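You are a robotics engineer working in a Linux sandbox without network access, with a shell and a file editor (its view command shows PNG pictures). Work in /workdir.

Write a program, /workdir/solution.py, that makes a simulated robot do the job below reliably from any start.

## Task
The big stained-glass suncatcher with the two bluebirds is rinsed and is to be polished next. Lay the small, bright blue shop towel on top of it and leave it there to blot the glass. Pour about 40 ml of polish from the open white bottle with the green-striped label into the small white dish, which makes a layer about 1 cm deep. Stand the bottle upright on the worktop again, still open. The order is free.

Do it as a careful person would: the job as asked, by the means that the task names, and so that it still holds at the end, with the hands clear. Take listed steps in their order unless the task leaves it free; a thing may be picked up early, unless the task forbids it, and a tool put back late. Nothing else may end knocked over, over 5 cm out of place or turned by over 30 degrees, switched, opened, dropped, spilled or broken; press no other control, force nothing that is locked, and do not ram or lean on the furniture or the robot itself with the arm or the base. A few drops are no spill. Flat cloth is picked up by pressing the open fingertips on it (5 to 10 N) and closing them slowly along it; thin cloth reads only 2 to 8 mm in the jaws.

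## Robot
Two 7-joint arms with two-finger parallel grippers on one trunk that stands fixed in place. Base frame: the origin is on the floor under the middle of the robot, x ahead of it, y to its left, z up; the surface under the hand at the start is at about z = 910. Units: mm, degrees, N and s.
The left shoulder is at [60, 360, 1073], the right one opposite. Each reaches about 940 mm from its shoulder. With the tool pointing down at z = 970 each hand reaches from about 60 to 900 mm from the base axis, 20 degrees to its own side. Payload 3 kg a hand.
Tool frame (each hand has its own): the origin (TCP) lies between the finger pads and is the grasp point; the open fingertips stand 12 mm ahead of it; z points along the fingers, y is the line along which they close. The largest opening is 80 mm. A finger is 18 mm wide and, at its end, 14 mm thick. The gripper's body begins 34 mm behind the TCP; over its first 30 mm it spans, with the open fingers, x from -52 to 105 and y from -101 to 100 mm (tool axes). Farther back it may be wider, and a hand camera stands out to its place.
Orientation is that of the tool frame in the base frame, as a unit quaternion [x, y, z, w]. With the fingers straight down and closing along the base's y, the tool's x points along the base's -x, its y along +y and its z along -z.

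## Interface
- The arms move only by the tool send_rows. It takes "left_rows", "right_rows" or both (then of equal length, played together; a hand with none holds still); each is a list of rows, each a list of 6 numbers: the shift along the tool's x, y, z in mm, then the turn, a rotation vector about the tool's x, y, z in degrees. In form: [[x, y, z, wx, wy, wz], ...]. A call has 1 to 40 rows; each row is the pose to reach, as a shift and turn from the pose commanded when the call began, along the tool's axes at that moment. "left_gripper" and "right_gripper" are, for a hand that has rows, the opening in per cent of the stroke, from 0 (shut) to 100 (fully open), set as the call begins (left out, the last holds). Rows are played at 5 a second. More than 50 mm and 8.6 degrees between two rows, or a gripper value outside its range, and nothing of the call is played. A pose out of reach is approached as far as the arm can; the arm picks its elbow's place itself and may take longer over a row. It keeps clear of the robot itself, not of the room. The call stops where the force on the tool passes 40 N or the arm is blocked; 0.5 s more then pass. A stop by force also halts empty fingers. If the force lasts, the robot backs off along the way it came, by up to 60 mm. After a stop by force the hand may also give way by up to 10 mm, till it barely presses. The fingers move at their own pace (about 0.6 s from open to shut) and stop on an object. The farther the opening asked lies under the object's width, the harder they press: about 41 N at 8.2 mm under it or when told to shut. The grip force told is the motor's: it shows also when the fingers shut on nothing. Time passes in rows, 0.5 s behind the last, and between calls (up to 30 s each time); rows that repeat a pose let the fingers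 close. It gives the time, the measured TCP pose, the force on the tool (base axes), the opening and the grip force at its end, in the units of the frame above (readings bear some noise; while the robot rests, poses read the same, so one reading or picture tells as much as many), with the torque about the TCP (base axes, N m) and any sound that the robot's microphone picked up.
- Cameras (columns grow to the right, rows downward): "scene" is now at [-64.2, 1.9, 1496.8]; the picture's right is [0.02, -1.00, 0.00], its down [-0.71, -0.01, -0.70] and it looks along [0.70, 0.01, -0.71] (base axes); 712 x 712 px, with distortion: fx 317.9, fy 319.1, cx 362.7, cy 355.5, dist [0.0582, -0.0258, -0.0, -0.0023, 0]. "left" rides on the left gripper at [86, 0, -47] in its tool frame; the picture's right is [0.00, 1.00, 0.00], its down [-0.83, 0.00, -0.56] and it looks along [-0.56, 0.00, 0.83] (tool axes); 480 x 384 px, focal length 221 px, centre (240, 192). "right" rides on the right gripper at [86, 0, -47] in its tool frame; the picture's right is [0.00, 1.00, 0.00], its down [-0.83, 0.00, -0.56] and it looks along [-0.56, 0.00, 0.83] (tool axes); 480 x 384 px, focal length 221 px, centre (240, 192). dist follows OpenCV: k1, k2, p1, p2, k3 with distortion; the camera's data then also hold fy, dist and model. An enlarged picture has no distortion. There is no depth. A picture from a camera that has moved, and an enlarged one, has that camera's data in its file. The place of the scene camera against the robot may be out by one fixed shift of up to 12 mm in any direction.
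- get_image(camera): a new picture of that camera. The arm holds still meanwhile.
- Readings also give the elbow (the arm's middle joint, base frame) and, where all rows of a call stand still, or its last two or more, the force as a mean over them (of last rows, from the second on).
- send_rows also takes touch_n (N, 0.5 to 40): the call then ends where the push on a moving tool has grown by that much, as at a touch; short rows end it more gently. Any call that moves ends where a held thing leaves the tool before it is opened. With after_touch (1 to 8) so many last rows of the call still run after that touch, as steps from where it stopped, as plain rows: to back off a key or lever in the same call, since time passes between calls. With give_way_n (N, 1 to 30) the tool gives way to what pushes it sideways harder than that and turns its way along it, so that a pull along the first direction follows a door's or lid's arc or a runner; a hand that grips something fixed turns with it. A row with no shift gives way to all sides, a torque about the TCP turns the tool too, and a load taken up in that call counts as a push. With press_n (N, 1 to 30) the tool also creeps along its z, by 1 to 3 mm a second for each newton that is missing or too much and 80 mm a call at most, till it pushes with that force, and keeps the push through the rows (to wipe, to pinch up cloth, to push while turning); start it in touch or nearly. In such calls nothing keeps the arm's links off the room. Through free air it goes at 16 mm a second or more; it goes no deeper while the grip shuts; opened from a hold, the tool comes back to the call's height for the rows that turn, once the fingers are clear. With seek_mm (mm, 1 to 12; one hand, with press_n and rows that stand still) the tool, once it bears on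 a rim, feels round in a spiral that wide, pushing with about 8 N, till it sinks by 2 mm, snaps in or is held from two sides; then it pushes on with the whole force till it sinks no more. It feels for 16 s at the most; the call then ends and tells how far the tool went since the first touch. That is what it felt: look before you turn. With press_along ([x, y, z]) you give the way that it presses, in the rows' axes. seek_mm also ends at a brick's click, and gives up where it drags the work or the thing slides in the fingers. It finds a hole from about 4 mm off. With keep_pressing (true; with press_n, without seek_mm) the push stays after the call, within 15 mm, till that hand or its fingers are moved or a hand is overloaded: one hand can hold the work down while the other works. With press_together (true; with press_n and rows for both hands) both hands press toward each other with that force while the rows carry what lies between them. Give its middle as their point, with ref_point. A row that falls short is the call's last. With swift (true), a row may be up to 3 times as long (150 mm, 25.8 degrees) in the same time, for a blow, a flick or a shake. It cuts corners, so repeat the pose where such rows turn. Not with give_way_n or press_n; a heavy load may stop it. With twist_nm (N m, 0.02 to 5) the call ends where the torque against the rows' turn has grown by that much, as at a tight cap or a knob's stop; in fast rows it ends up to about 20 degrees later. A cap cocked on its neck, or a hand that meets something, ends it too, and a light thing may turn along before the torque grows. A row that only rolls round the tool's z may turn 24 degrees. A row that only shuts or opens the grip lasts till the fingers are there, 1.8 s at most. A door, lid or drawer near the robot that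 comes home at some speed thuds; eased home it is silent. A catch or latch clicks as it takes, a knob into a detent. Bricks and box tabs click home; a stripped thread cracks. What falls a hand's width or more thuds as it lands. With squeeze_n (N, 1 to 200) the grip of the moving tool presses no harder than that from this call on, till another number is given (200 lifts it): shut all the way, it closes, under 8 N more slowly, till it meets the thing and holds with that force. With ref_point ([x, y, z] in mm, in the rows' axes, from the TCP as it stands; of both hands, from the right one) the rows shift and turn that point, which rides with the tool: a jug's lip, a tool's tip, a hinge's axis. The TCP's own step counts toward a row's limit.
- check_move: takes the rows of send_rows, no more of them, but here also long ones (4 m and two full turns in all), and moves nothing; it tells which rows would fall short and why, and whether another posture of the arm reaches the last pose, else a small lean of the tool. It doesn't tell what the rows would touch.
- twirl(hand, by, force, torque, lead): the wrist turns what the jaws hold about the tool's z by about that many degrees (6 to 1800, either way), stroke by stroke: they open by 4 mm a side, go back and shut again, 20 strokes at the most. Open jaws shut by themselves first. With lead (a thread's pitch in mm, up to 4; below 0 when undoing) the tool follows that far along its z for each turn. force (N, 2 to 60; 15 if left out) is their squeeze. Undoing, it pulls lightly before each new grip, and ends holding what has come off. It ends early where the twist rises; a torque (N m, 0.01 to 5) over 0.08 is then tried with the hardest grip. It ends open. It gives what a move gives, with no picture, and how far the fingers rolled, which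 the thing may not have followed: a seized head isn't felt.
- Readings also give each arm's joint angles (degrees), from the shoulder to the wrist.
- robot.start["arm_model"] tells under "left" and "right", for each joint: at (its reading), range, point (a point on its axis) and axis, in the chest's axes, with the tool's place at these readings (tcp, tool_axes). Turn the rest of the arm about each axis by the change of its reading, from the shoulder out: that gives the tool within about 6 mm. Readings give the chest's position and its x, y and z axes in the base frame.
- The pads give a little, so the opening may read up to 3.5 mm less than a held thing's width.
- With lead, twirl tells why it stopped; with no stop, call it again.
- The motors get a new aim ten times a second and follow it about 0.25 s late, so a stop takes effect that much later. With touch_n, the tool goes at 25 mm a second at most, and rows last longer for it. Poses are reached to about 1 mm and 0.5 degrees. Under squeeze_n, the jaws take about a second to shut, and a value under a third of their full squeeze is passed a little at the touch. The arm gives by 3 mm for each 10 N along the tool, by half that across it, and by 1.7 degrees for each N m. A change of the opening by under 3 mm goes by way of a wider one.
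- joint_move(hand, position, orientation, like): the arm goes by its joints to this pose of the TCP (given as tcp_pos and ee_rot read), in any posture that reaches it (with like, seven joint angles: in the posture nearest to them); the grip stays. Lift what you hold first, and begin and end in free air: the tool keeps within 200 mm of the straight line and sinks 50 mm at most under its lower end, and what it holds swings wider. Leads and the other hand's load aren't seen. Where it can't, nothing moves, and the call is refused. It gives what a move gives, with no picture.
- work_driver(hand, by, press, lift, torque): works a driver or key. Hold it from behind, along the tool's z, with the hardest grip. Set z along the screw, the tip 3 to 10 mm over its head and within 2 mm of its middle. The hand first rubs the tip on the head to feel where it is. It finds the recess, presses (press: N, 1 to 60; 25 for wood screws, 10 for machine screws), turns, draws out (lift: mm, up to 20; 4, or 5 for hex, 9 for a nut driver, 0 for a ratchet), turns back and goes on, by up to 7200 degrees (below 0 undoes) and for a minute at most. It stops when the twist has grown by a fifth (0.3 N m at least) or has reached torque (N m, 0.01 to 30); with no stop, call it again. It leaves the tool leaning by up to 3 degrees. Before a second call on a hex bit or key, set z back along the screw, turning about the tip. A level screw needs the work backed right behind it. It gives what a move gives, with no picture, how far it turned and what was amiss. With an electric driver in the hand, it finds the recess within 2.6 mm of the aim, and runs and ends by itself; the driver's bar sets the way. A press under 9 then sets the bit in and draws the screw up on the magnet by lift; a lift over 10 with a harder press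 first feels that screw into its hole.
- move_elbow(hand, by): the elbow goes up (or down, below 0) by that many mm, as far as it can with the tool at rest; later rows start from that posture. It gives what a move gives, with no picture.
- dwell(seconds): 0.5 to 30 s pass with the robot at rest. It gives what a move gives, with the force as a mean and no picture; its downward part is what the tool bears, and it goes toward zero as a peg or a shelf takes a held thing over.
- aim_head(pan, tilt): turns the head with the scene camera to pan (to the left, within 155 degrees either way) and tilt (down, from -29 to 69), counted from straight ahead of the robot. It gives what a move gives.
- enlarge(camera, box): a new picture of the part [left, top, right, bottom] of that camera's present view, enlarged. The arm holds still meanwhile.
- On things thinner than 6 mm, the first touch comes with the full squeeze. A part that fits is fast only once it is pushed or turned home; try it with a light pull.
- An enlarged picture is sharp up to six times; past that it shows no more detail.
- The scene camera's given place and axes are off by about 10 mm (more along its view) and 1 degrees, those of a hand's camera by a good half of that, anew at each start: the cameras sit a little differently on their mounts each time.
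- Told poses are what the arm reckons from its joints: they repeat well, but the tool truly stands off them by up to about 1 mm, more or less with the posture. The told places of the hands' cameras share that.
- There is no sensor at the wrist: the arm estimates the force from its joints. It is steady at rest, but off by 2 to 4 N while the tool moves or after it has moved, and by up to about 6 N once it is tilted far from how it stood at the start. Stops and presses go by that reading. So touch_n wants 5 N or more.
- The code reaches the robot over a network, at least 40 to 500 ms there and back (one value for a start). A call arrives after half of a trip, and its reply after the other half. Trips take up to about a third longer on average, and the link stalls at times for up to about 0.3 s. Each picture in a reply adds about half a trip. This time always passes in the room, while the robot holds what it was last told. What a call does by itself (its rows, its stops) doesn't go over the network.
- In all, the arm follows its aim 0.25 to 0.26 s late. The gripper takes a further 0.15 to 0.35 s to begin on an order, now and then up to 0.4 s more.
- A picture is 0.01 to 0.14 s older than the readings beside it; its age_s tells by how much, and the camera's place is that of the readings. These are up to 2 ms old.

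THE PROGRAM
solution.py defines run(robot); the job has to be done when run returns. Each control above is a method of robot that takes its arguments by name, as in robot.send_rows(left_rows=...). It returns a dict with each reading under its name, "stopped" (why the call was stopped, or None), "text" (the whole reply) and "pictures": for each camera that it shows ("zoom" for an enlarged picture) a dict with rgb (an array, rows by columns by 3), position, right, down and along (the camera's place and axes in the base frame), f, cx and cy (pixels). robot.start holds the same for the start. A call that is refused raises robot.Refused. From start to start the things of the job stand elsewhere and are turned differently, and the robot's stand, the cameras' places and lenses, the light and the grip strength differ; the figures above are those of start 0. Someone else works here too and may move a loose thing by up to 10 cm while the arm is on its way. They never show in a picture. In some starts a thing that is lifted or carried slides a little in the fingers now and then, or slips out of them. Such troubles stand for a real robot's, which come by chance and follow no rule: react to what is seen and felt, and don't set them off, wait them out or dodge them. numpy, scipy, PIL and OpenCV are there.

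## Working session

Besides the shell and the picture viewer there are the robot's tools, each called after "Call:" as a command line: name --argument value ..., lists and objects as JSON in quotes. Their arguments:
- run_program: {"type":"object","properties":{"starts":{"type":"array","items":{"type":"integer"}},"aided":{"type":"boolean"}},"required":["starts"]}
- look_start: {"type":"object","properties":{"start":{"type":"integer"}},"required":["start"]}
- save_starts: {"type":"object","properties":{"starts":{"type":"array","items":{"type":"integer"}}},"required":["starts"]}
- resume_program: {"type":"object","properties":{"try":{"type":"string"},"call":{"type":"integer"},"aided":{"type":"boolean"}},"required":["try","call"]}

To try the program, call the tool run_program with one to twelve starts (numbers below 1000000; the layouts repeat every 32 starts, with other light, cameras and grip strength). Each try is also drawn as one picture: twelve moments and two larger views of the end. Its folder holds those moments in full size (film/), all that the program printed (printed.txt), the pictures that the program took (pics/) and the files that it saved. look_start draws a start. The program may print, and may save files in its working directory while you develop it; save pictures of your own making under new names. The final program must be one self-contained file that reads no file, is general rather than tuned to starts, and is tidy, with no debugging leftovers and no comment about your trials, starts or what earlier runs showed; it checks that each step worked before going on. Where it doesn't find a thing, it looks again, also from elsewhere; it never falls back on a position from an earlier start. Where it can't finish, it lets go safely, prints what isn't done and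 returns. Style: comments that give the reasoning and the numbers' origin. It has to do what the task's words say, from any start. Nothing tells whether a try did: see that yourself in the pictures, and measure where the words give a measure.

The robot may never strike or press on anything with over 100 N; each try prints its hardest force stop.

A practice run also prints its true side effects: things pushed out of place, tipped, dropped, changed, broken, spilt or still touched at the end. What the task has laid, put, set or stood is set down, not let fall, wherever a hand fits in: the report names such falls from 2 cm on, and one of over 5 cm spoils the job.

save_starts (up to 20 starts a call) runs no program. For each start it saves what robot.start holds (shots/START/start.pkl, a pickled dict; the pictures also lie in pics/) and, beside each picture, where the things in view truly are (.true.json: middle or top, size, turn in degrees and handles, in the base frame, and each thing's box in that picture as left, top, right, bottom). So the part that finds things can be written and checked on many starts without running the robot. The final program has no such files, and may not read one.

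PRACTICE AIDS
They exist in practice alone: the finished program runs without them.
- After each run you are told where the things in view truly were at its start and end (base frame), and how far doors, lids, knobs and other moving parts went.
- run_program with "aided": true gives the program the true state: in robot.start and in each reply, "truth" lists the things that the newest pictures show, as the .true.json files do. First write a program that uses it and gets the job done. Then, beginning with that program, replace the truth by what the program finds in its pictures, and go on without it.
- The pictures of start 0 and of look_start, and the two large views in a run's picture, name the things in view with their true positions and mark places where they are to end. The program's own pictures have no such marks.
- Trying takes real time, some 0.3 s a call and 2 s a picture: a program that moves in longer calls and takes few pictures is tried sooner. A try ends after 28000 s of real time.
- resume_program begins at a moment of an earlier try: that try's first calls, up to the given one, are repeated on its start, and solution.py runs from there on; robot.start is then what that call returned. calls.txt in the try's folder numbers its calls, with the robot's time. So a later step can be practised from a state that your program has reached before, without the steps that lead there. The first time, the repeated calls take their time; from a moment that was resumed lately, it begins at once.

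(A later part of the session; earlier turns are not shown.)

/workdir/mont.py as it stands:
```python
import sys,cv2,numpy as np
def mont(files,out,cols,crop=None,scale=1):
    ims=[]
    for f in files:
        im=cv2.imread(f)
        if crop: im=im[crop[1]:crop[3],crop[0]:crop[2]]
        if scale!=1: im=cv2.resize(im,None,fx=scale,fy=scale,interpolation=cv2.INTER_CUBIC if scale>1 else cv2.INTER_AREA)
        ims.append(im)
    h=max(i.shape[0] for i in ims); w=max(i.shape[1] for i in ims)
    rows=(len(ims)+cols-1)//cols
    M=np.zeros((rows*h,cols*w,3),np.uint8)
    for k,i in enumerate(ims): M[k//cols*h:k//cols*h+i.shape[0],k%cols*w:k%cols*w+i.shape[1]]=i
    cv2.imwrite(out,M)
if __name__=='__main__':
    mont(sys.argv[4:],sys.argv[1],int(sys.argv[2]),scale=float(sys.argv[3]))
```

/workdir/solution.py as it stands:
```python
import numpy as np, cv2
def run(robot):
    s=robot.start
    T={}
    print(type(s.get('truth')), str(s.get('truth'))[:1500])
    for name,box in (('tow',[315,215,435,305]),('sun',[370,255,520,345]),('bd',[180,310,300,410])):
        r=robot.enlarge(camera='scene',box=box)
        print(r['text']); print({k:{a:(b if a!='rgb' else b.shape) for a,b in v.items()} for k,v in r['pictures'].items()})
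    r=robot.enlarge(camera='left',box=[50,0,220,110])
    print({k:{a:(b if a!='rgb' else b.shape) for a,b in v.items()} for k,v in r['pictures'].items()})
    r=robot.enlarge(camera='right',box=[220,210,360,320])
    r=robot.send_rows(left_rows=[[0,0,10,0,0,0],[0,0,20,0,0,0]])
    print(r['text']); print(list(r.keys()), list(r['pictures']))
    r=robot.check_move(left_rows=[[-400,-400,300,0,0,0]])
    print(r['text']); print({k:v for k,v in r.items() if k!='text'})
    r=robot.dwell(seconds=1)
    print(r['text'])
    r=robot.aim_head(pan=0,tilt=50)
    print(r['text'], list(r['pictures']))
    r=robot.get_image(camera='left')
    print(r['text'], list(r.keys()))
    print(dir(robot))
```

```bash
cd /workdir; ls runs/004_start0 runs/004_start0/pics; cut -c1-700 runs/004_start0/printed.txt | head -42; cat runs/004_start0/calls.txt | cut -c1-200; python3 mont.py v/a.png 3 0.75 runs/004_start0/pics/*zoom*.png
```

```text
runs/004_start0:
calls.txt
film
film.png
pics
printed.txt
solution.py

runs/004_start0/pics:
000_left.json
000_left.png
000_right.json
000_right.png
000_scene.json
000_scene.png
001_zoom.json
001_zoom.png
002_zoom.json
002_zoom.png
003_zoom.json
003_zoom.png
004_zoom.json
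004_zoom.png
005_zoom.json
005_zoom.png
011_left.json
011_left.png
<class 'list'> [{'name': 'shop towel', 'centre': [911.0, -14.0, 919.0], 'corners': [[984.0, -77.0, 937.0], [981.0, 60.0, 925.0], [841.0, 64.0, 916.0], [846.0, -98.0, 922.0]], 'top_z': 937.0, 'own_corners': [[841.0, 64.0, 916.0], [846.0, -98.0, 922.0], [984.0, -77.0, 937.0], [981.0, 60.0, 925.0]], 'lies_open': 0.82}, {'name': 'bluebird suncatcher', 'centre': [713.0, -232.0, 923.0], 'size': [391.0, 262.0, 5.0], 'yaw': -88.0, 'tilt': 0, 'foot_top_z': [920.0, 925.0]}, {'name': 'polish bottle', 'centre': [405.0, 330.0, 984.0], 'size': [52.0, 52.0, 148.0], 'yaw': -76.0, 'tilt': 0, 'foot_top_z': [910.0, 1058.0]}, {'name': 'polish dish', 'centre': [423.0, 234.0, 933.0], 'size': [90.0, 88.0, 46.0], '
5.95 times; it has an f, cx and cy of its own
{'zoom': {'position': array([ -64.2,    1.9, 1496.8]), 'right': array([ 0.0189, -0.9998,  0.    ]), 'down': array([-0.7145, -0.0135, -0.6995]), 'along': array([ 0.6994,  0.0132, -0.7146]), 'f': 1891.7, 'cx': 282.6, 'cy': 917.2, 'age_s': 0.041, 'rgb': (712, 712, 3)}}
4.79 times; it has an f, cx and cy of its own
{'zoom': {'position': array([ -64.2,    1.9, 1496.8]), 'right': array([ 0.0189, -0.9998,  0.    ]), 'down': array([-0.7145, -0.0135, -0.6995]), 'along': array([ 0.6994,  0.0132, -0.7146]), 'f': 1524.1, 'cx': -35.3, 'cy': 619.5, 'age_s': 0.029, 'rgb': (712, 712, 3)}}
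6.10 times; it has an f, cx and cy of its own
{'zoom': {'position': array([ -64.2,    1.9, 1496.8]), 'right': array([ 0.0189, -0.9998,  0.    ]), 'down': array([-0.7145, -0.0135, -0.6995]), 'along': array([ 0.6994,  0.0132, -0.7146]), 'f': 1938.2, 'cx': 1092.1, 'cy': 328.9, 'age_s': 0.013, 'rgb': (712, 712, 3)}}
{'zoom': {'position': array([ 404. ,  398.5, 1294. ]), 'right': array([0.0023, 1.    , 0.0013]), 'down': array([ 0.8275, -0.0027,  0.5614]), 'along': array([ 5.614e-01, -2.000e-04, -8.275e-01]), 'f': 623.4, 'cx': 536.5, 'cy': 542.1, 'age_s': 0.029, 'rgb': (384, 480, 3)}}
t: 2.2
left_tcp_pos: [489.7, 398.2, 1226.3]
left_ee_rot: [0.001, 1.0, 0.0, -0.001]
left_wrist_force: [-1.4, -0.8, -0.1]
left_torque: [0.04, -0.18, -0.14]
left_opening: 79.9
left_grasp_force: 0.0
left_joint angles: [-1.3, -23.0, -3.0, 119.6, -1.2, 83.4, -4.1]
left_elbow: [12.1, 363.0, 1396.0]
right_tcp_pos: [565.1, -107.6, 1218.4]
right_ee_rot: [0.0, 1.0, 0.0, 0.0]
right_wrist_force: [0.0, -1.5, 0.7]
right_torque: [0.19, 0.01, -0.01]
right_opening: 79.9
right_grasp_force: 0.1
right_joint angles: [21.6, 0.6, 5.0, 96.1, -0.1, 83.3, 26.6]
right_elbow: [137.1, -322.0, 1387.9]
left joints allow a turn about the tool's z of: [260.0, -130.0]
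chest position: [-0.1, 0.2, 1072.9]
chest axes: [[1.0, 0.0, 0.0], [0.0, 1.0, 0.0], [0.0, 0.0, 1.0]]
head pan, tilt: [1.1, 45.6]
['stopped', 'text', 't', 'left_tcp_pos', 'left_ee_rot', 'left_wrist_force', 'left_torque', 'left_opening', 'left_grasp_force', 'left_joint angles', 'left_elbow', 'right_tcp_pos', 'right_ee_rot', 'right_wrist_force', 'right_torque', 'right_opening', 'right_grasp_force', 'right_joint angles', 'right_elbow', "left joints allow a turn about the tool's z of", 'chest position', 'chest axes', 'head pan, tilt', 'truth', 'pictures'] []
left hand would fall short: row 1 (row 1: the arm is stretched; short by 132.0 mm and 0.0 degrees; no clear posture reaches the last pose from here)
{'stopped': None, 'left hand would fall short': 'row 1 (row 1: the arm is stretched; short by 132.0 mm and 0.0 degrees; no clear posture reaches the last pose from here)', 'truth': [{'name': 'shop towel', 'centre': [911.0, -14.0, 919.0], 'corners': [[984.0, -77.0, 937.0], [981.0, 60.0, 925.0], [841.0, 64.0, 916.0], [846.0, -98.0, 922.0]], 'top_z': 937.0, 'own_corners': [[841.0, 64.0, 916.0], [846.0, -98.0, 922.0], [984.0, -77.0, 937.0], [981.0, 60.0, 925.0]], 'lies_open': 0.82}, {'name': 'bluebird suncatcher', 'centre': [713.0, -232.0, 923.0], 'size': [391.0, 262.0, 5.0], 'yaw': -88.0, 'tilt': 0, 'foot_top_z': [920.0, 925.0]}, {'name': 'polish bottle', 'centre': [405.0, 330.0, 984.0], 'size'
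t: 4.1
left_tcp_pos: [489.8, 398.2, 1226.5]
left_ee_rot: [0.001, 1.0, 0.0, -0.001]
left_wrist_force: [-0.6, -0.7, 0.0]
left_mean force: [-0.92, -0.72, 0.06]
left_torque: [0.0, -0.12, -0.16]
left_opening: 79.9
left_grasp_force: 0.1
left_joint angles: [-1.3, -23.0, -3.0, 119.6, -1.2, 83.4, -4.1]
left_elbow: [12.1, 363.0, 1396.0]
1 0.1 s enlarge
2 0.4 s enlarge
3 0.6 s enlarge
4 0.8 s enlarge
5 1.1 s enlarge
6 2.2 s send_rows
7 2.4 s check_move
8 4.1 s dwell
9 5.3 s aim_head
10 5.4 s get_image
```

View /workdir/v/a.png

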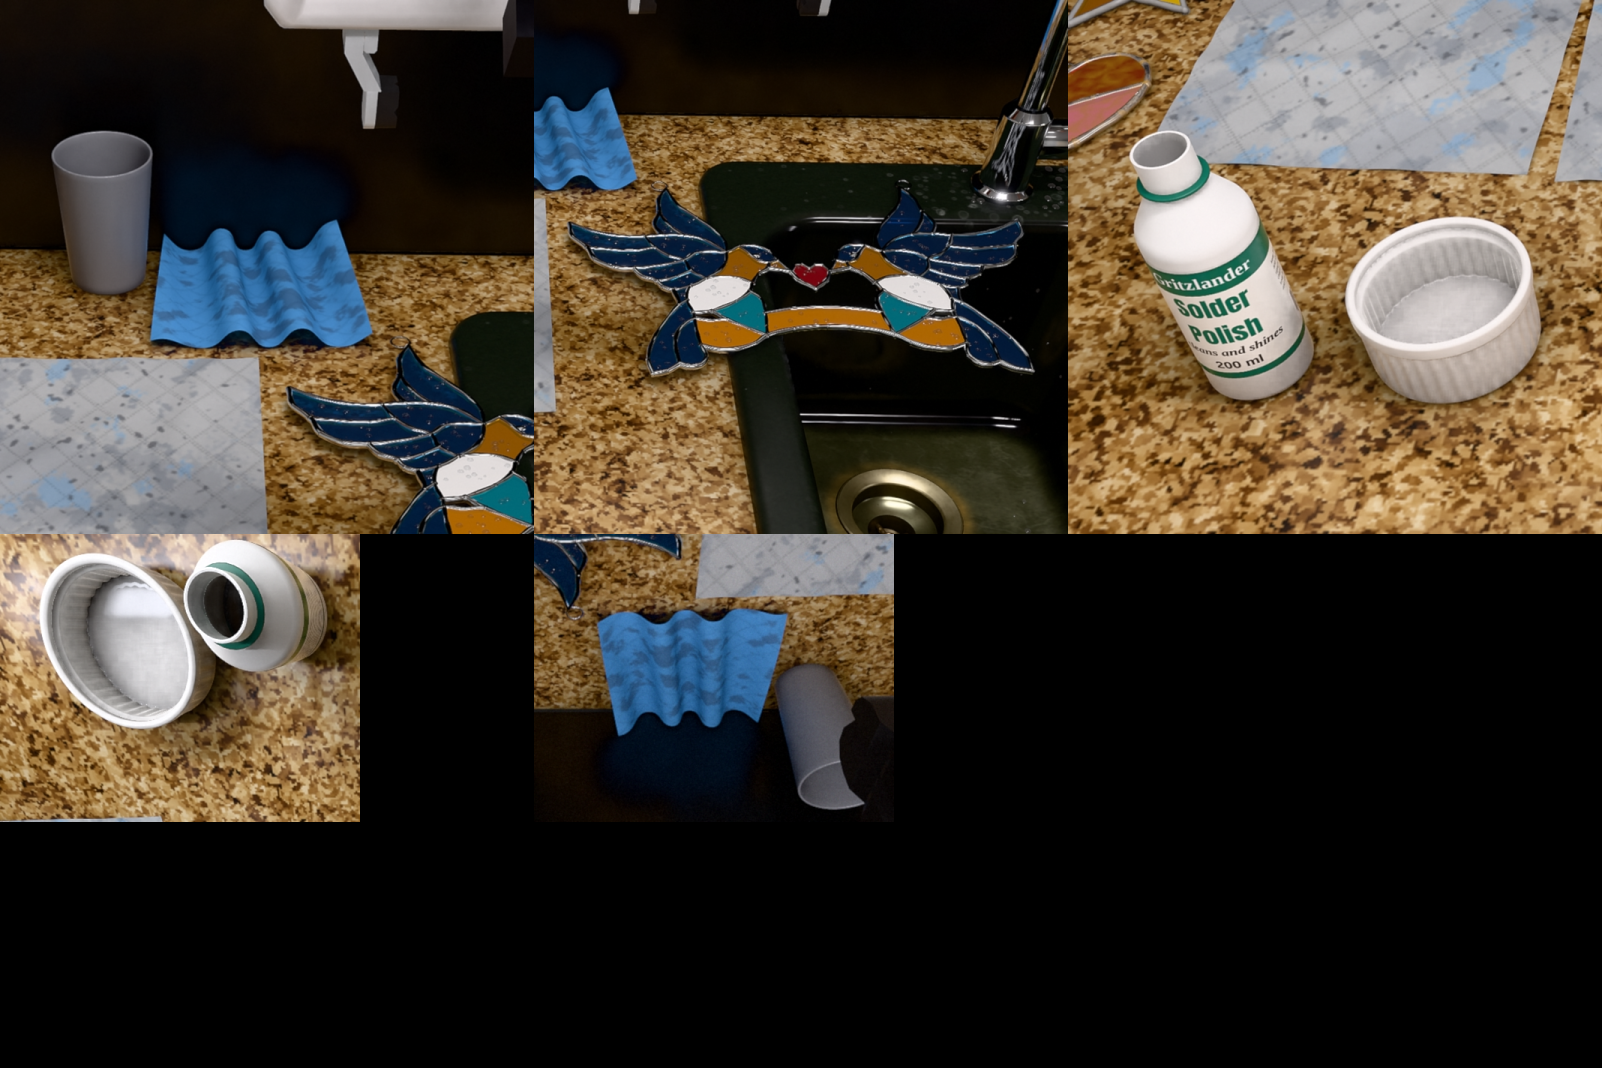

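```bash
cd /workdir; cat > lib0.py <<'E'
import numpy as np, cv2
from scipy.spatial.transform import Rotation as Rot
UP=np.array([0,0,1.])
def unit(v):
    v=np.asarray(v,float); return v/np.linalg.norm(v)
def heading(az):
    return np.array([np.cos(np.radians(az)),np.sin(np.radians(az)),0.])
def tool_axes(az,pitch):
    """tool z points along azimuth az, pitch degrees below level; camera on top/outer side"""
    h=heading(az); p=np.radians(pitch)
    z=h*np.cos(p)-UP*np.sin(p); x=h*np.sin(p)+UP*np.cos(p)
    return np.column_stack([x,np.cross(z,x),z])
def rodr(a,t):
    K=np.array([[0,-a[2],a[1]],[a[2],0,-a[0]],[-a[1],a[0],0]])
    return np.eye(3)+np.sin(t)*K+(1-np.cos(t))*K@K
class Kin:
    def __init__(s,start,hand):
        m=start['arm_model'][hand]; c=np.array(start['chest position'])
        s.at=np.array(m['at']); s.range=np.array(m['range']); s.pt=np.array(m['point'])+c
        s.ax=np.array([unit(a) for a in m['axis']]); s.tcp=np.array(m['tcp'])+c
        s.R=Rot.from_matrix(np.array(m['tool_axes']).T).as_matrix()
    def fk(s,q):
        R=np.eye(3); t=np.zeros(3); P=np.empty((7,3)); A=np.empty((7,3))
        for i,d in enumerate(np.radians(q-s.at)):
            P[i]=R@s.pt[i]+t; A[i]=R@s.ax[i]
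            R=R@rodr(s.ax[i],d); t=P[i]-R@s.pt[i]
        return R@s.tcp+t,R@s.R,P,A
    def ik(s,p,R,q,n=60):
        q=np.array(q,float)
        for _ in range(n):
            t,M,P,A=s.fk(q)
            e=np.r_[(p-t)/300,cv2.Rodrigues(R@M.T)[0].ravel()]
            if np.abs(e).max()<1e-3: return q,True
            J=np.vstack([np.cross(A,t-P).T/300,A.T])
            dq=J.T@np.linalg.solve(J@J.T+1e-3*np.eye(6),e)
            dq*=min(1,.3/np.abs(dq).max())
            q=np.clip(q+np.degrees(dq),s.range[:,0],s.range[:,1])
        return q,False
class Bot:
    def __init__(s,robot):
        s.r=robot; s.st=dict(robot.start); s.kin={h:Kin(robot.start,h) for h in('left','right')} if 'arm_model' in robot.start else None
    def call(s,name,**k):
        r=getattr(s.r,name)(**k); s.st.update(r); return r
    def pose(s,h):
        return np.array(s.st[h+'_tcp_pos']),Rot.from_quat(s.st[h+'_ee_rot']).as_matrix()
    def q(s,h): return np.array(s.st[h+'_joint angles'])
    def rows(s,h,poses):
        p0,R0=s.pose(h)
        return [[*map(float,R0.T@(p-p0)),*map(float,Rot.from_matrix(R0.T@R).as_rotvec(degrees=True))] for p,R in poses]
    def line(s,a,b,mm=40,deg=7):
        (p0,R0),(p1,R1)=a,b
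        w=Rot.from_matrix(R0.T@R1).as_rotvec()
        n=max(1,int(np.ceil(max(np.linalg.norm(p1-p0)/mm,np.degrees(np.linalg.norm(w))/deg))))
        return [(p0+(p1-p0)*k/n,R0@Rot.from_rotvec(w*k/n).as_matrix()) for k in range(1,n+1)]
    def play(s,h,poses,grip=None,**k):
        if grip is not None: k[h+'_gripper']=grip
        for i in range(0,len(poses),40):
            r=s.call('send_rows',**{h+'_rows':s.rows(h,poses[i:i+40])},**k)
            if r['stopped']: print('STOP',r['stopped']); break
        return r
    def go(s,h,p,R=None,mm=40,deg=7,**k):
        a=s.pose(h); return s.play(h,s.line(a,(np.array(p,float),a[1] if R is None else R),mm,deg),**k)
    def grip(s,h,v,n=5,**k):
        return s.call('send_rows',**{h+'_rows':[[0]*6]*n,h+'_gripper':v},**k)
    def truth(s,name):
        return next((t for t in s.st.get('truth',[]) if t['name']==name),None)
    def show(s,h,tag=''):
        p,R=s.pose(h); print(tag,'t',s.st['t'],h,p,'z',R[:,2].round(3),'q',s.q(h),'F',s.st[h+'_wrist_force'],'open',s.st[h+'_opening'],s.st[h+'_grasp_force'])
def project(pic,P):
    P=np.asarray(P,float); d=P-pic['position']
    x=d@pic['right']/(d@pic['along']); y=d@pic['down']/(d@pic['along'])
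    if 'dist' in pic:
        k1,k2,p1,p2,k3=pic['dist']; r2=x*x+y*y; g=1+k1*r2+k2*r2**2+k3*r2**3
        x,y=x*g+2*p1*x*y+p2*(r2+2*x*x),y*g+p1*(r2+2*y*y)+2*p2*x*y
    return np.stack([pic['f']*x+pic['cx'],pic.get('fy',pic['f'])*y+pic['cy']],-1)
def zoom(b,cam,pic,P,half):
    u,v=project(pic,P); H,W=pic['rgb'].shape[:2]
    r=half*pic['f']/((np.asarray(P)-pic['position'])@pic['along'])
    box=[int(max(0,u-r)),int(max(0,v-r)),int(min(W,u+r)),int(min(H,v+r))]
    return b.call('enlarge',camera=cam,box=box)['pictures']['zoom']
E
cat > exp1.py <<'E'
def run(robot):
    b=Bot(robot)
    B=np.array(b.truth('polish bottle')['centre']); D=np.array(b.truth('polish dish')['centre'])
    print(b.truth('polish bottle'),b.truth('polish dish'))
    sc=robot.start['pictures']['scene']
    # left hand looks into the bottle and the dish
    Rl=tool_axes(0,124)
    b.go('left',np.r_[B[:2],1250]-Rl@[86,0,-47],Rl); b.show('left')
    pl=b.call('get_image',camera='left')['pictures']['left']
    zoom(b,'left',pl,np.r_[B[:2],1058],35)
    Rl=tool_axes(-60,90)
    cam=np.r_[D[:2],915]-heading(-60)*135+[0,0,230]
    b.go('left',[cam[0],cam[1],1250],None)
    b.go('left',cam-Rl@[86,0,-47],Rl); b.show('left')
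    pl=b.call('get_image',camera='left')['pictures']['left']
    h='right'; az=65; R=tool_axes(az,15)
    G=np.r_[B[:2],995]
    qp=b.q(h)
    path=b.line(b.pose(h),(G-R[:,2]*90+[0,0,80],R))
    for p_,R_ in path: qp,ok=b.kin[h].ik(p_,R_,qp)
    print('pred',qp.round(1),ok)
    b.play(h,path); b.show(h)
    b.go(h,G-R[:,2]*90); b.show(h)
    b.call('get_image',camera=h)
    b.go(h,G,mm=20); b.show(h)
    b.grip(h,0,n=6); b.show(h,'grip')
    b.call('get_image',camera=h); b.call('get_image',camera='scene')
    b.go(h,G+[0,0,20],mm=10); b.show(h)
    lip=R.T@(np.array([0,0,1058-995.])+heading(az)*13)
    def pose(th,z=975):
        M=tool_axes(az,15+th); return np.r_[D[:2],z]-heading(az)*15-M@lip,M
    b.go(h,pose(0,1085)[0]); b.show(h)
    b.play(h,[pose(t,np.interp(t,[0,30,60],[1085,1060,1005])) for t in range(5,61,5)]); b.show(h)
    for th in list(range(60,100,2)):
        b.play(h,[pose(th,np.interp(th,[60,76],[1005,980]))]*5); b.show(h,str(th))
        zoom(b,'left',pl,np.r_[D[:2],935],60)
        if th%8==4: zoom(b,'scene',sc,np.r_[D[:2],950],100); b.call('get_image',camera=h)
        print(b.truth('polish bottle'),b.truth('polish dish'))
E
cat lib0.py exp1.py > solution.py
```

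```text
(no output)
```

Call:
run_program --starts '[5]' --aided true

```text
start 5: the program crashed; ended at 7 s after 3 calls; force stops 0; side effects: none; picture: runs/005_start5/film.png
truly, at the start (base frame, mm): shop towel middle [861.0, -14.0, 919.0], its own corners [[791.0, 64.0, 916.0], [796.0, -98.0, 922.0], [934.0, -77.0, 937.0], [931.0, 60.0, 925.0]], 82% lying open; bluebird suncatcher middle [663.0, -232.0, 923.0], turned -88.0 degrees; polish bottle middle [369.0, 186.0, 984.0], turned 3.0 degrees; polish dish middle [395.0, 340.0, 933.0], turned 125.0 degrees; granite worktop top [580.0, 572.0, 910.0], turned -90.0 degrees; fresh paper towel middle [827.0, -150.0, 1393.0], its own corners [[809.0, -37.0, 1289.0], [808.0, -263.0, 1289.0], [895.0, -263.0, 1446.0], [895.0, -37.0, 1446.0]], 42% lying open; polish bottle cap middle [350.0, 0.0, 918.0], turned -90.0 degrees; mixer tap spout middle [702.0, -425.0, 1188.0], turned to 0.0 degrees (shut 0.0, open 60.0); stained paper towel middle [635.0, 95.0, 911.0], its own corners [[493.0, 205.0, 910.0], [499.0, -22.0, 911.0], [777.0, -15.0, 912.0], [771.0, 212.0, 911.0]], 100% lying open; heart suncatcher middle [543.0, 520.0, 912.0], turned -82.0 degrees
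truly, at the end (base frame, mm): shop towel middle [861.0, -14.0, 919.0], its own corners [[791.0, 64.0, 916.0], [796.0, -98.0, 922.0], [934.0, -77.0, 937.0], [931.0, 60.0, 925.0]], 82% lying open; bluebird suncatcher middle [663.0, -232.0, 923.0], turned -88.0 degrees; polish bottle middle [369.0, 186.0, 984.0], turned 3.0 degrees; polish dish middle [395.0, 340.0, 933.0], turned 125.0 degrees; granite worktop top [580.0, 572.0, 910.0], turned -90.0 degrees; fresh paper towel middle [827.0, -150.0, 1393.0], its own corners [[809.0, -37.0, 1289.0], [808.0, -263.0, 1289.0], [895.0, -263.0, 1446.0], [895.0, -37.0, 1446.0]], 42% lying open; polish bottle cap middle [350.0, 0.0, 918.0], turned -90.0 degrees; mixer tap spout middle [702.0, -425.0, 1188.0], turned to 0.0 degrees (shut 0.0, open 60.0); stained paper towel middle [635.0, 95.0, 911.0], its own corners [[493.0, 205.0, 910.0], [499.0, -22.0, 911.0], [777.0, -15.0, 912.0], [771.0, 212.0, 911.0]], 100% lying open
truly, parts that move: mixer tap spout turns from 0 (shut) to 60 (open) degrees: 0 at the start, 0 to 0 on the way, 0 at the end
{'name': 'polish bottle', 'centre': [369.0, 186.0, 984.0], 'size': [52.0, 52.0, 148.0], 'yaw': 3.0, 'tilt': 0, 'foot_top_z': [910.0, 1058.0]} {'name': 'polish dish', 'centre': [395.0, 340.0, 933.0], 'size': [90.0, 88.0, 46.0], 'yaw': 125.0, 'tilt': 0, 'foot_top_z': [910.0, 956.0]}
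 t 6.0 left [ 271.   185.6 1258.9] z [-0.555  0.004 -0.832] q [-84.  -82.9  41.9 109.5  21.1 156.3 118.7] F [2.0, 1.7, -1.3] open 80.1 0.1
Traceback (most recent call last):
  File "solution.py", line 90, in run
    zoom(b,'left',pl,np.r_[B[:2],1058],35)
    ~~~~^^^^^^^^^^^^^^^^^^^^^^^^^^^^^^^^^^
  File "solution.py", line 80, in zoom
    return b.call('enlarge',camera=cam,box=box)['pictures']['zoom']
           ~~~~~~^^^^^^^^^^^^^^^^^^^^^^^^^^^^^^
  File "solution.py", line 43, in call
    r=getattr(s.r,name)(**k); s.st.update(r); return r
Refused: -253 is not a number from 0 to 384
```

```bash
cd /workdir; cat >> lib0.py <<'E'
def jmove(b,h,p,R,seed=None):
    k={}
    if seed is not None:
        q,ok=b.kin[h].ik(np.array(p,float),R,seed,200); print('like',q.round(1),ok); k['like']=[float(x) for x in q]
    r=b.call('joint_move',hand=h,position=[float(x) for x in p],orientation=[float(x) for x in Rot.from_matrix(R).as_quat()],**k); b.show(h,'jm'); return r
E
python3 - <<'E'
s=open('/workdir/exp1.py').read()
s=s.replace("Rl=tool_axes(0,124)","Rl=tool_axes(180,56)").replace("Rl=tool_axes(-60,90)","Rl=tool_axes(90,90)").replace("-heading(-60)*135","-heading(-90)*135")
s=s.replace("""    qp=b.q(h)
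    path=b.line(b.pose(h),(G-R[:,2]*90+[0,0,80],R))
    for p_,R_ in path: qp,ok=b.kin[h].ik(p_,R_,qp)
    print('pred',qp.round(1),ok)
    b.play(h,path); b.show(h)
""","""    jmove(b,h,G-R[:,2]*90+[0,0,120],R,[60,0,0,140,0,0,-180])
""")
open('/workdir/exp1.py','w').write(s)
E
cat lib0.py exp1.py > solution.py
```

```text
(no output)
```

Call:
run_program --starts '[5]' --aided true

```text
start 5: the program crashed; ended at 25 s after 16 calls; force stops 0; side effects: polish bottle tipped; spilled 16 ml or g; spilled 18 ml, which were soaked up; something was spilt; picture: runs/006_start5/film.png
truly, at the start (base frame, mm): shop towel middle [861.0, -14.0, 919.0], its own corners [[791.0, 64.0, 916.0], [796.0, -98.0, 922.0], [934.0, -77.0, 937.0], [931.0, 60.0, 925.0]], 82% lying open; bluebird suncatcher middle [663.0, -232.0, 923.0], turned -88.0 degrees; polish bottle middle [369.0, 186.0, 984.0], turned 3.0 degrees; polish dish middle [395.0, 340.0, 933.0], turned 125.0 degrees; granite worktop top [580.0, 572.0, 910.0], turned -90.0 degrees; fresh paper towel middle [827.0, -150.0, 1393.0], its own corners [[809.0, -37.0, 1289.0], [808.0, -263.0, 1289.0], [895.0, -263.0, 1446.0], [895.0, -37.0, 1446.0]], 42% lying open; polish bottle cap middle [350.0, 0.0, 918.0], turned -90.0 degrees; mixer tap spout middle [702.0, -425.0, 1188.0], turned to 0.0 degrees (shut 0.0, open 60.0); stained paper towel middle [635.0, 95.0, 911.0], its own corners [[493.0, 205.0, 910.0], [499.0, -22.0, 911.0], [777.0, -15.0, 912.0], [771.0, 212.0, 911.0]], 100% lying open; heart suncatcher middle [543.0, 520.0, 912.0], turned -82.0 degrees
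truly, at the end (base frame, mm): shop towel middle [861.0, -14.0, 919.0], its own corners [[791.0, 64.0, 916.0], [796.0, -98.0, 922.0], [934.0, -77.0, 937.0], [931.0, 60.0, 925.0]], 82% lying open; bluebird suncatcher middle [663.0, -232.0, 923.0], turned -88.0 degrees; polish bottle middle [474.0, 224.0, 936.0], turned 142.0 degrees; polish dish middle [395.0, 341.0, 933.0], turned 125.0 degrees; granite worktop top [580.0, 572.0, 910.0], turned -90.0 degrees; heart suncatcher middle [543.0, 520.0, 912.0], turned -82.0 degrees; stained paper towel middle [640.0, 332.0, 911.0], its own corners [[504.0, 450.0, 910.0], [498.0, 222.0, 911.0], [776.0, 214.0, 911.0], [782.0, 442.0, 910.0]], 100% lying open; towel unit drawer middle [464.0, 80.0, 788.0], slid to 0.0 (shut 0.0, open 475.0); stained paper towel middle [635.0, 95.0, 911.0], its own corners [[493.0, 205.0, 910.0], [499.0, -22.0, 911.0], [777.0, -15.0, 912.0], [771.0, 212.0, 911.0]], 100% lying open; supply unit drawer middle [464.0, 480.0, 788.0], slid to 0.0 (shut 0.0, open 475.0); leaf suncatcher middle [569.0, 634.0, 912.0], turned -96.0 degrees; star suncatcher middle [697.0, 523.0, 912.0], turned -76.0 degrees
truly, parts that move: mixer tap spout turns from 0 (shut) to 60 (open) degrees: 0 at the start, 0 to 0 on the way, 0 at the end; towel unit drawer slides from 0 (shut) to 475 (open) mm: 0 at the start, 0 to 0 on the way, 0 at the end; supply unit drawer slides from 0 (shut) to 475 (open) mm: 0 at the start, 0 to 0 on the way, 0 at the end
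ntre': [395.0, 340.0, 933.0], 'size': [90.0, 88.0, 46.0], 'yaw': 125.0, 'tilt': 0, 'foot_top_z': [910.0, 956.0]}
 t 1.9 left [ 413.9  185.8 1163.1] z [-0.562  0.001 -0.827] q [  9.4  -8.7   9.6 113.1  12.3 107.9  18.8] F [0.0, 2.6, -0.5] open 80.1 0.1
 t 8.9 left [ 395.4  388.3 1097.9] z [ 0.003  0.    -1.   ] q [ 16.9 -42.4 -18.9 151.1 -13.4  70.  -82.7] F [0.9, 0.4, 0.4] open 80.1 0.0
like [  95.5   -7.7  -39.3  155.5  -10.   -33.  -179.8] False
jm t 13.7 right [ 332.   107.1 1138.3] z [ 0.409  0.874 -0.262] q [ 138.5  -83.   -76.2  146.1 -140.4   43.8 -109.3] F [1.5, 2.1, 1.5] open 80.1 0.0
 t 15.3 right [ 332.1  108.  1018.2] z [ 0.409  0.876 -0.256] q [ 139.2  -85.7  -92.9  147.2 -163.7   41.9  -98.9] F [0.5, 3.1, 4.2] open 80.1 0.1
STOP stopped in row 4 (right hand): the arm was blocked; the commanded pose is now the measured one
 t 17.4 right [ 353.4  147.9 1008.6] z [ 0.409  0.875 -0.258] q [ 146.   -95.8  -94.4  139.5 -163.4   43.6 -108.8] F [0.5, 1.2, 2.7] open 80.1 0.1
grip t 20.2 right [ 353.4  147.8 1008.7] z [ 0.41   0.875 -0.259] q [ 146.   -95.7  -94.4  139.6 -163.4   43.6 -108.8] F [0.7, 2.3, 3.4] open 0.0 32.7
 t 23.0 right [ 368.4  186.3 1015.2] z [ 0.409  0.875 -0.258] q [ 153.7  -86.6  -93.6  131.4 -162.5   40.7 -100.1] F [0.5, 1.5, 2.1] open 0.0 32.0
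STOP stopped in row 3 (right hand): the arm was blocked (forearm on something outside); the commanded pose is now the measured one
 t 24.7 right [ 375.7  246.2 1022.6] z [ 0.408  0.876 -0.259] q [ 163.8  -92.8  -91.6  121.5 -160.6   42.7 -107.3] F [0.1, 3.5, 1.0] open 0.0 31.9
Traceback (most recent call last):
  File "solution.py", line 114, in run
    b.play(h,[pose(t,np.interp(t,[0,30,60],[1085,1060,1005])) for t in range(5,61,5)]); b.show(h)
    ~~~~~~^^^^^^^^^^^^^^^^^^^^^^^^^^^^^^^^^^^^^^^^^^^^^^^^^^^^^^^^^^^^^^^^^^^^^^^^^^^^
  File "solution.py", line 58, in play
    r=s.call('send_rows',**{h+'_rows':s.rows(h,poses[i:i+40])},**k)
  File "solution.py", line 43, in call
    r=getattr(s.r,name)(**k); s.st.update(r); return r
Refused: row 1 steps farther than a row can; nothing moved
```

View /workdir/runs/006_start5/film.png

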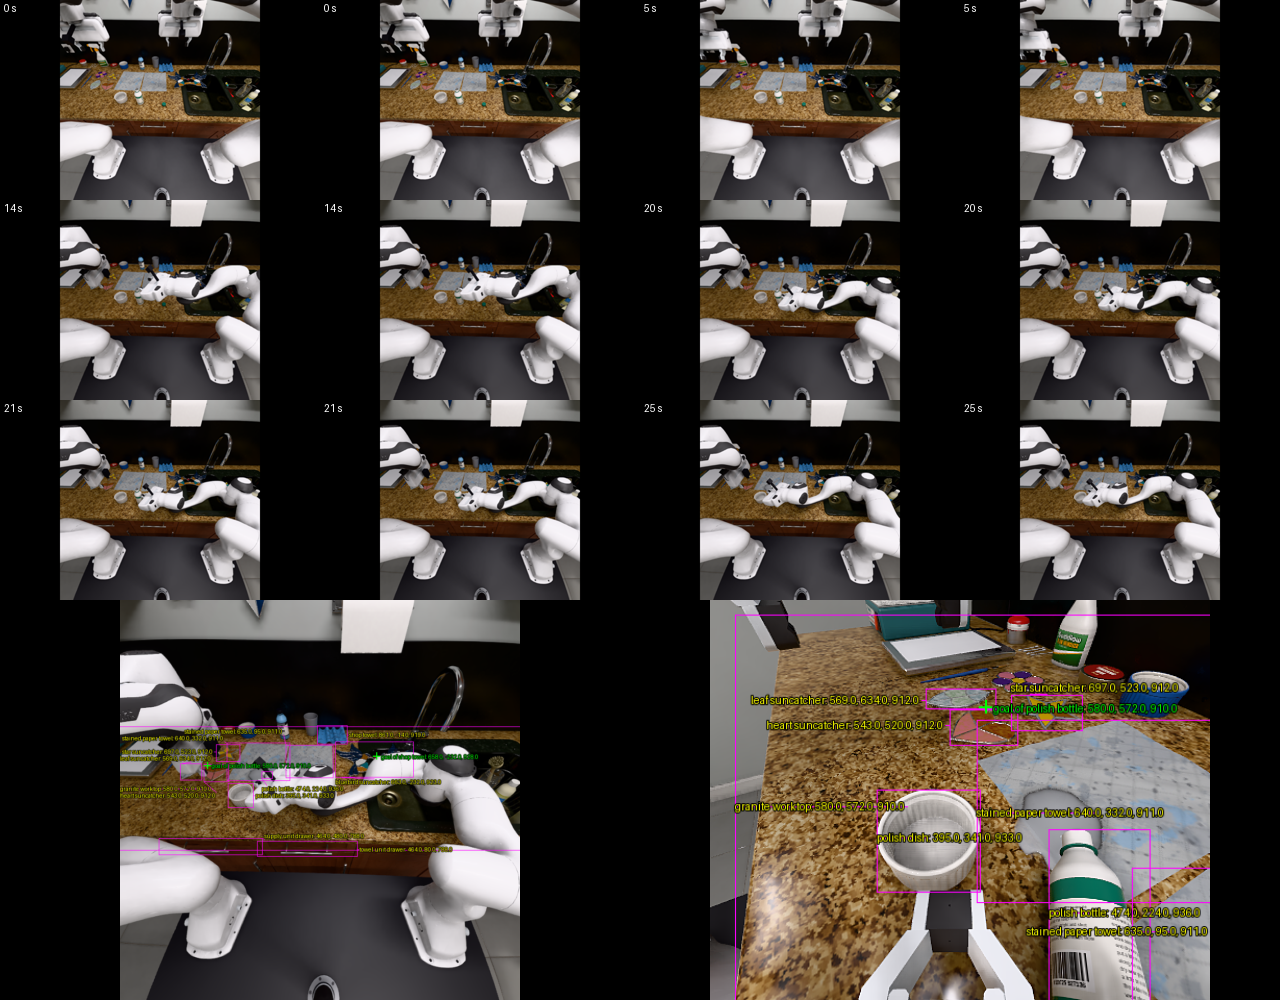

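```bash
cd /workdir; ls runs/006_start5/pics/*.png runs/006_start5/film; python3 mont.py v/a.png 3 1 $(ls runs/006_start5/pics/*.png | grep -v 000_ | grep -v scene)
```

```text
runs/006_start5/pics/000_left.png
runs/006_start5/pics/000_right.png
runs/006_start5/pics/000_scene.png
runs/006_start5/pics/002_left.png
runs/006_start5/pics/003_zoom.png
runs/006_start5/pics/007_left.png
runs/006_start5/pics/011_right.png
runs/006_start5/pics/015_right.png
runs/006_start5/pics/016_scene.png

runs/006_start5/film:
00_0s.png
01_0s.png
02_5s.png
03_5s.png
04_14s.png
05_14s.png
06_20s.png
07_20s.png
08_21s.png
09_21s.png
10_25s.png
11_25s.png
```

View /workdir/v/a.png

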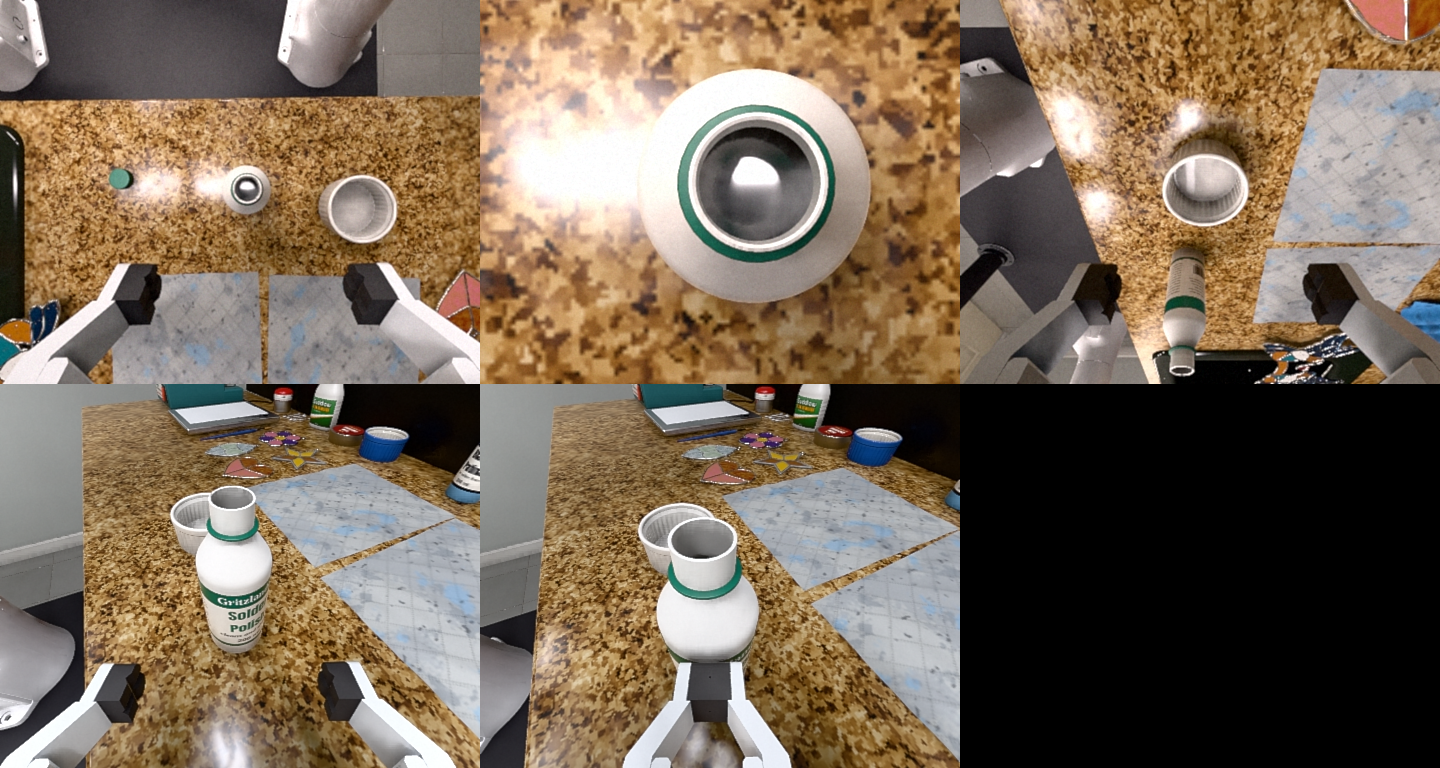

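```bash
cd /workdir; cat > t1.py <<'E'
from lib0 import *
import pickle
np.set_printoptions(precision=1,suppress=True,linewidth=150)
st=pickle.load(open('shots/5/start.pkl','rb'))
K={h:Kin(st,h) for h in('left','right')}
b=Bot.__new__(Bot)
def follow(h,q0,q1,n=None):
    k=K[h]; q=np.array(q0,float); a=k.fk(q)[:2]; e=k.fk(np.array(q1,float))[:2]
    for p,R in b.line(a,e,10,2): q,ok=k.ik(p,R,q)
    print(h,'pred',q,ok,'\n     true',np.array(q1), k.fk(q)[2][3], k.fk(np.array(q1,float))[2][3])
follow('left',st['left_joint angles'],[9.4,-8.7,9.6,113.1,12.3,107.9,18.8])
follow('left',[9.4,-8.7,9.6,113.1,12.3,107.9,18.8],[16.9,-42.4,-18.9,151.1,-13.4,70.,-82.7])
follow('right',[138.5,-83,-76.2,146.1,-140.4,43.8,-109.3],[139.2,-85.7,-92.9,147.2,-163.7,41.9,-98.9])
print(K['right'].fk(np.array([146.,-95.8,-94.4,139.5,-163.4,43.6,-108.8]))[2])
for s in (0,1,7,20):
    d=pickle.load(open(f'shots/{s}/start.pkl','rb')); print(d['chest position'],d['arm_model']['left']['point'][0], d['head pan, tilt'], d['pictures']['scene']['f'],d['pictures']['left']['f'], d['pictures']['scene']['rgb'].shape)
import glob
A=[]
for s in range(32):
    d=pickle.load(open(f'shots/{s}/start.pkl','rb')); A.append(d['left_tcp_pos']+d['right_tcp_pos']+d['head pan, tilt']+[d['pictures']['scene']['f'],d['pictures']['left']['f'],d['pictures']['right']['f']]+list(d['pictures']['scene']['position'])+d['chest position'])
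A=np.array(A); print(A.min(0)); print(A.max(0))
E
python3 t1.py
```

```text
left pred [  9.5  -8.7   9.5 113.1  12.3 107.9  18.8] True 
     true [  9.4  -8.7   9.6 113.1  12.3 107.9  18.8] [  90.   341.4 1397.8] [  90.   341.3 1397.8]
left pred [ 14.5 -41.9 -16.9 151.2 -11.9  69.6 -84.1] True 
     true [ 16.9 -42.4 -18.9 151.1 -13.4  70.  -82.7] [ -81.3  421.5 1361. ] [ -80.8  430.9 1359.1]
right pred [ 138.9  -89.1  -93.4  147.5 -163.3   42.8 -102.5] True 
     true [ 139.2  -85.7  -92.9  147.2 -163.7   41.9  -98.9] [ 352.5 -505.3 1073. ] [ 352.7 -503.5 1092.6]
[[  60.1 -359.8 1073.1]
 [  60.1 -359.8 1073.1]
 [ 320.7 -535.6 1041.1]
 [ 366.2 -467.  1034.8]
 [ 341.6  -75.1 1035.1]
 [ 341.6  -75.1 1035.1]
 [ 313.2   60.6 1034.9]]
[-0.1, 0.2, 1072.9] [60.0, 360.0, 0.0] [1.1, 45.6] 317.9 220.8 (712, 712, 3)
[0.1, -0.1, 1073.1] [60.0, 360.0, 0.0] [-2.4, 46.4] 304.1 220.8 (712, 712, 3)
[0.1, 0.0, 1072.9] [60.0, 360.0, 0.0] [-2.6, 44.8] 305.4 220.8 (712, 712, 3)
[-0.1, -0.2, 1073.0] [60.0, 360.0, 0.0] [-3.4, 47.1] 335.2 220.8 (712, 712, 3)
[ 400.1  223.9 1188.3  477.5 -226.5 1186.9   -8.3   37.   304.1  220.8  220.8  -72.8  -14.  1485.5   -0.2   -0.2 1072.8]
[ 626.7  456.1 1293.8  625.6   10.9 1291.9   11.7   52.4  367.2  220.8  220.8  -55.6   21.8 1512.5    0.1    0.3 1073.2]
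```

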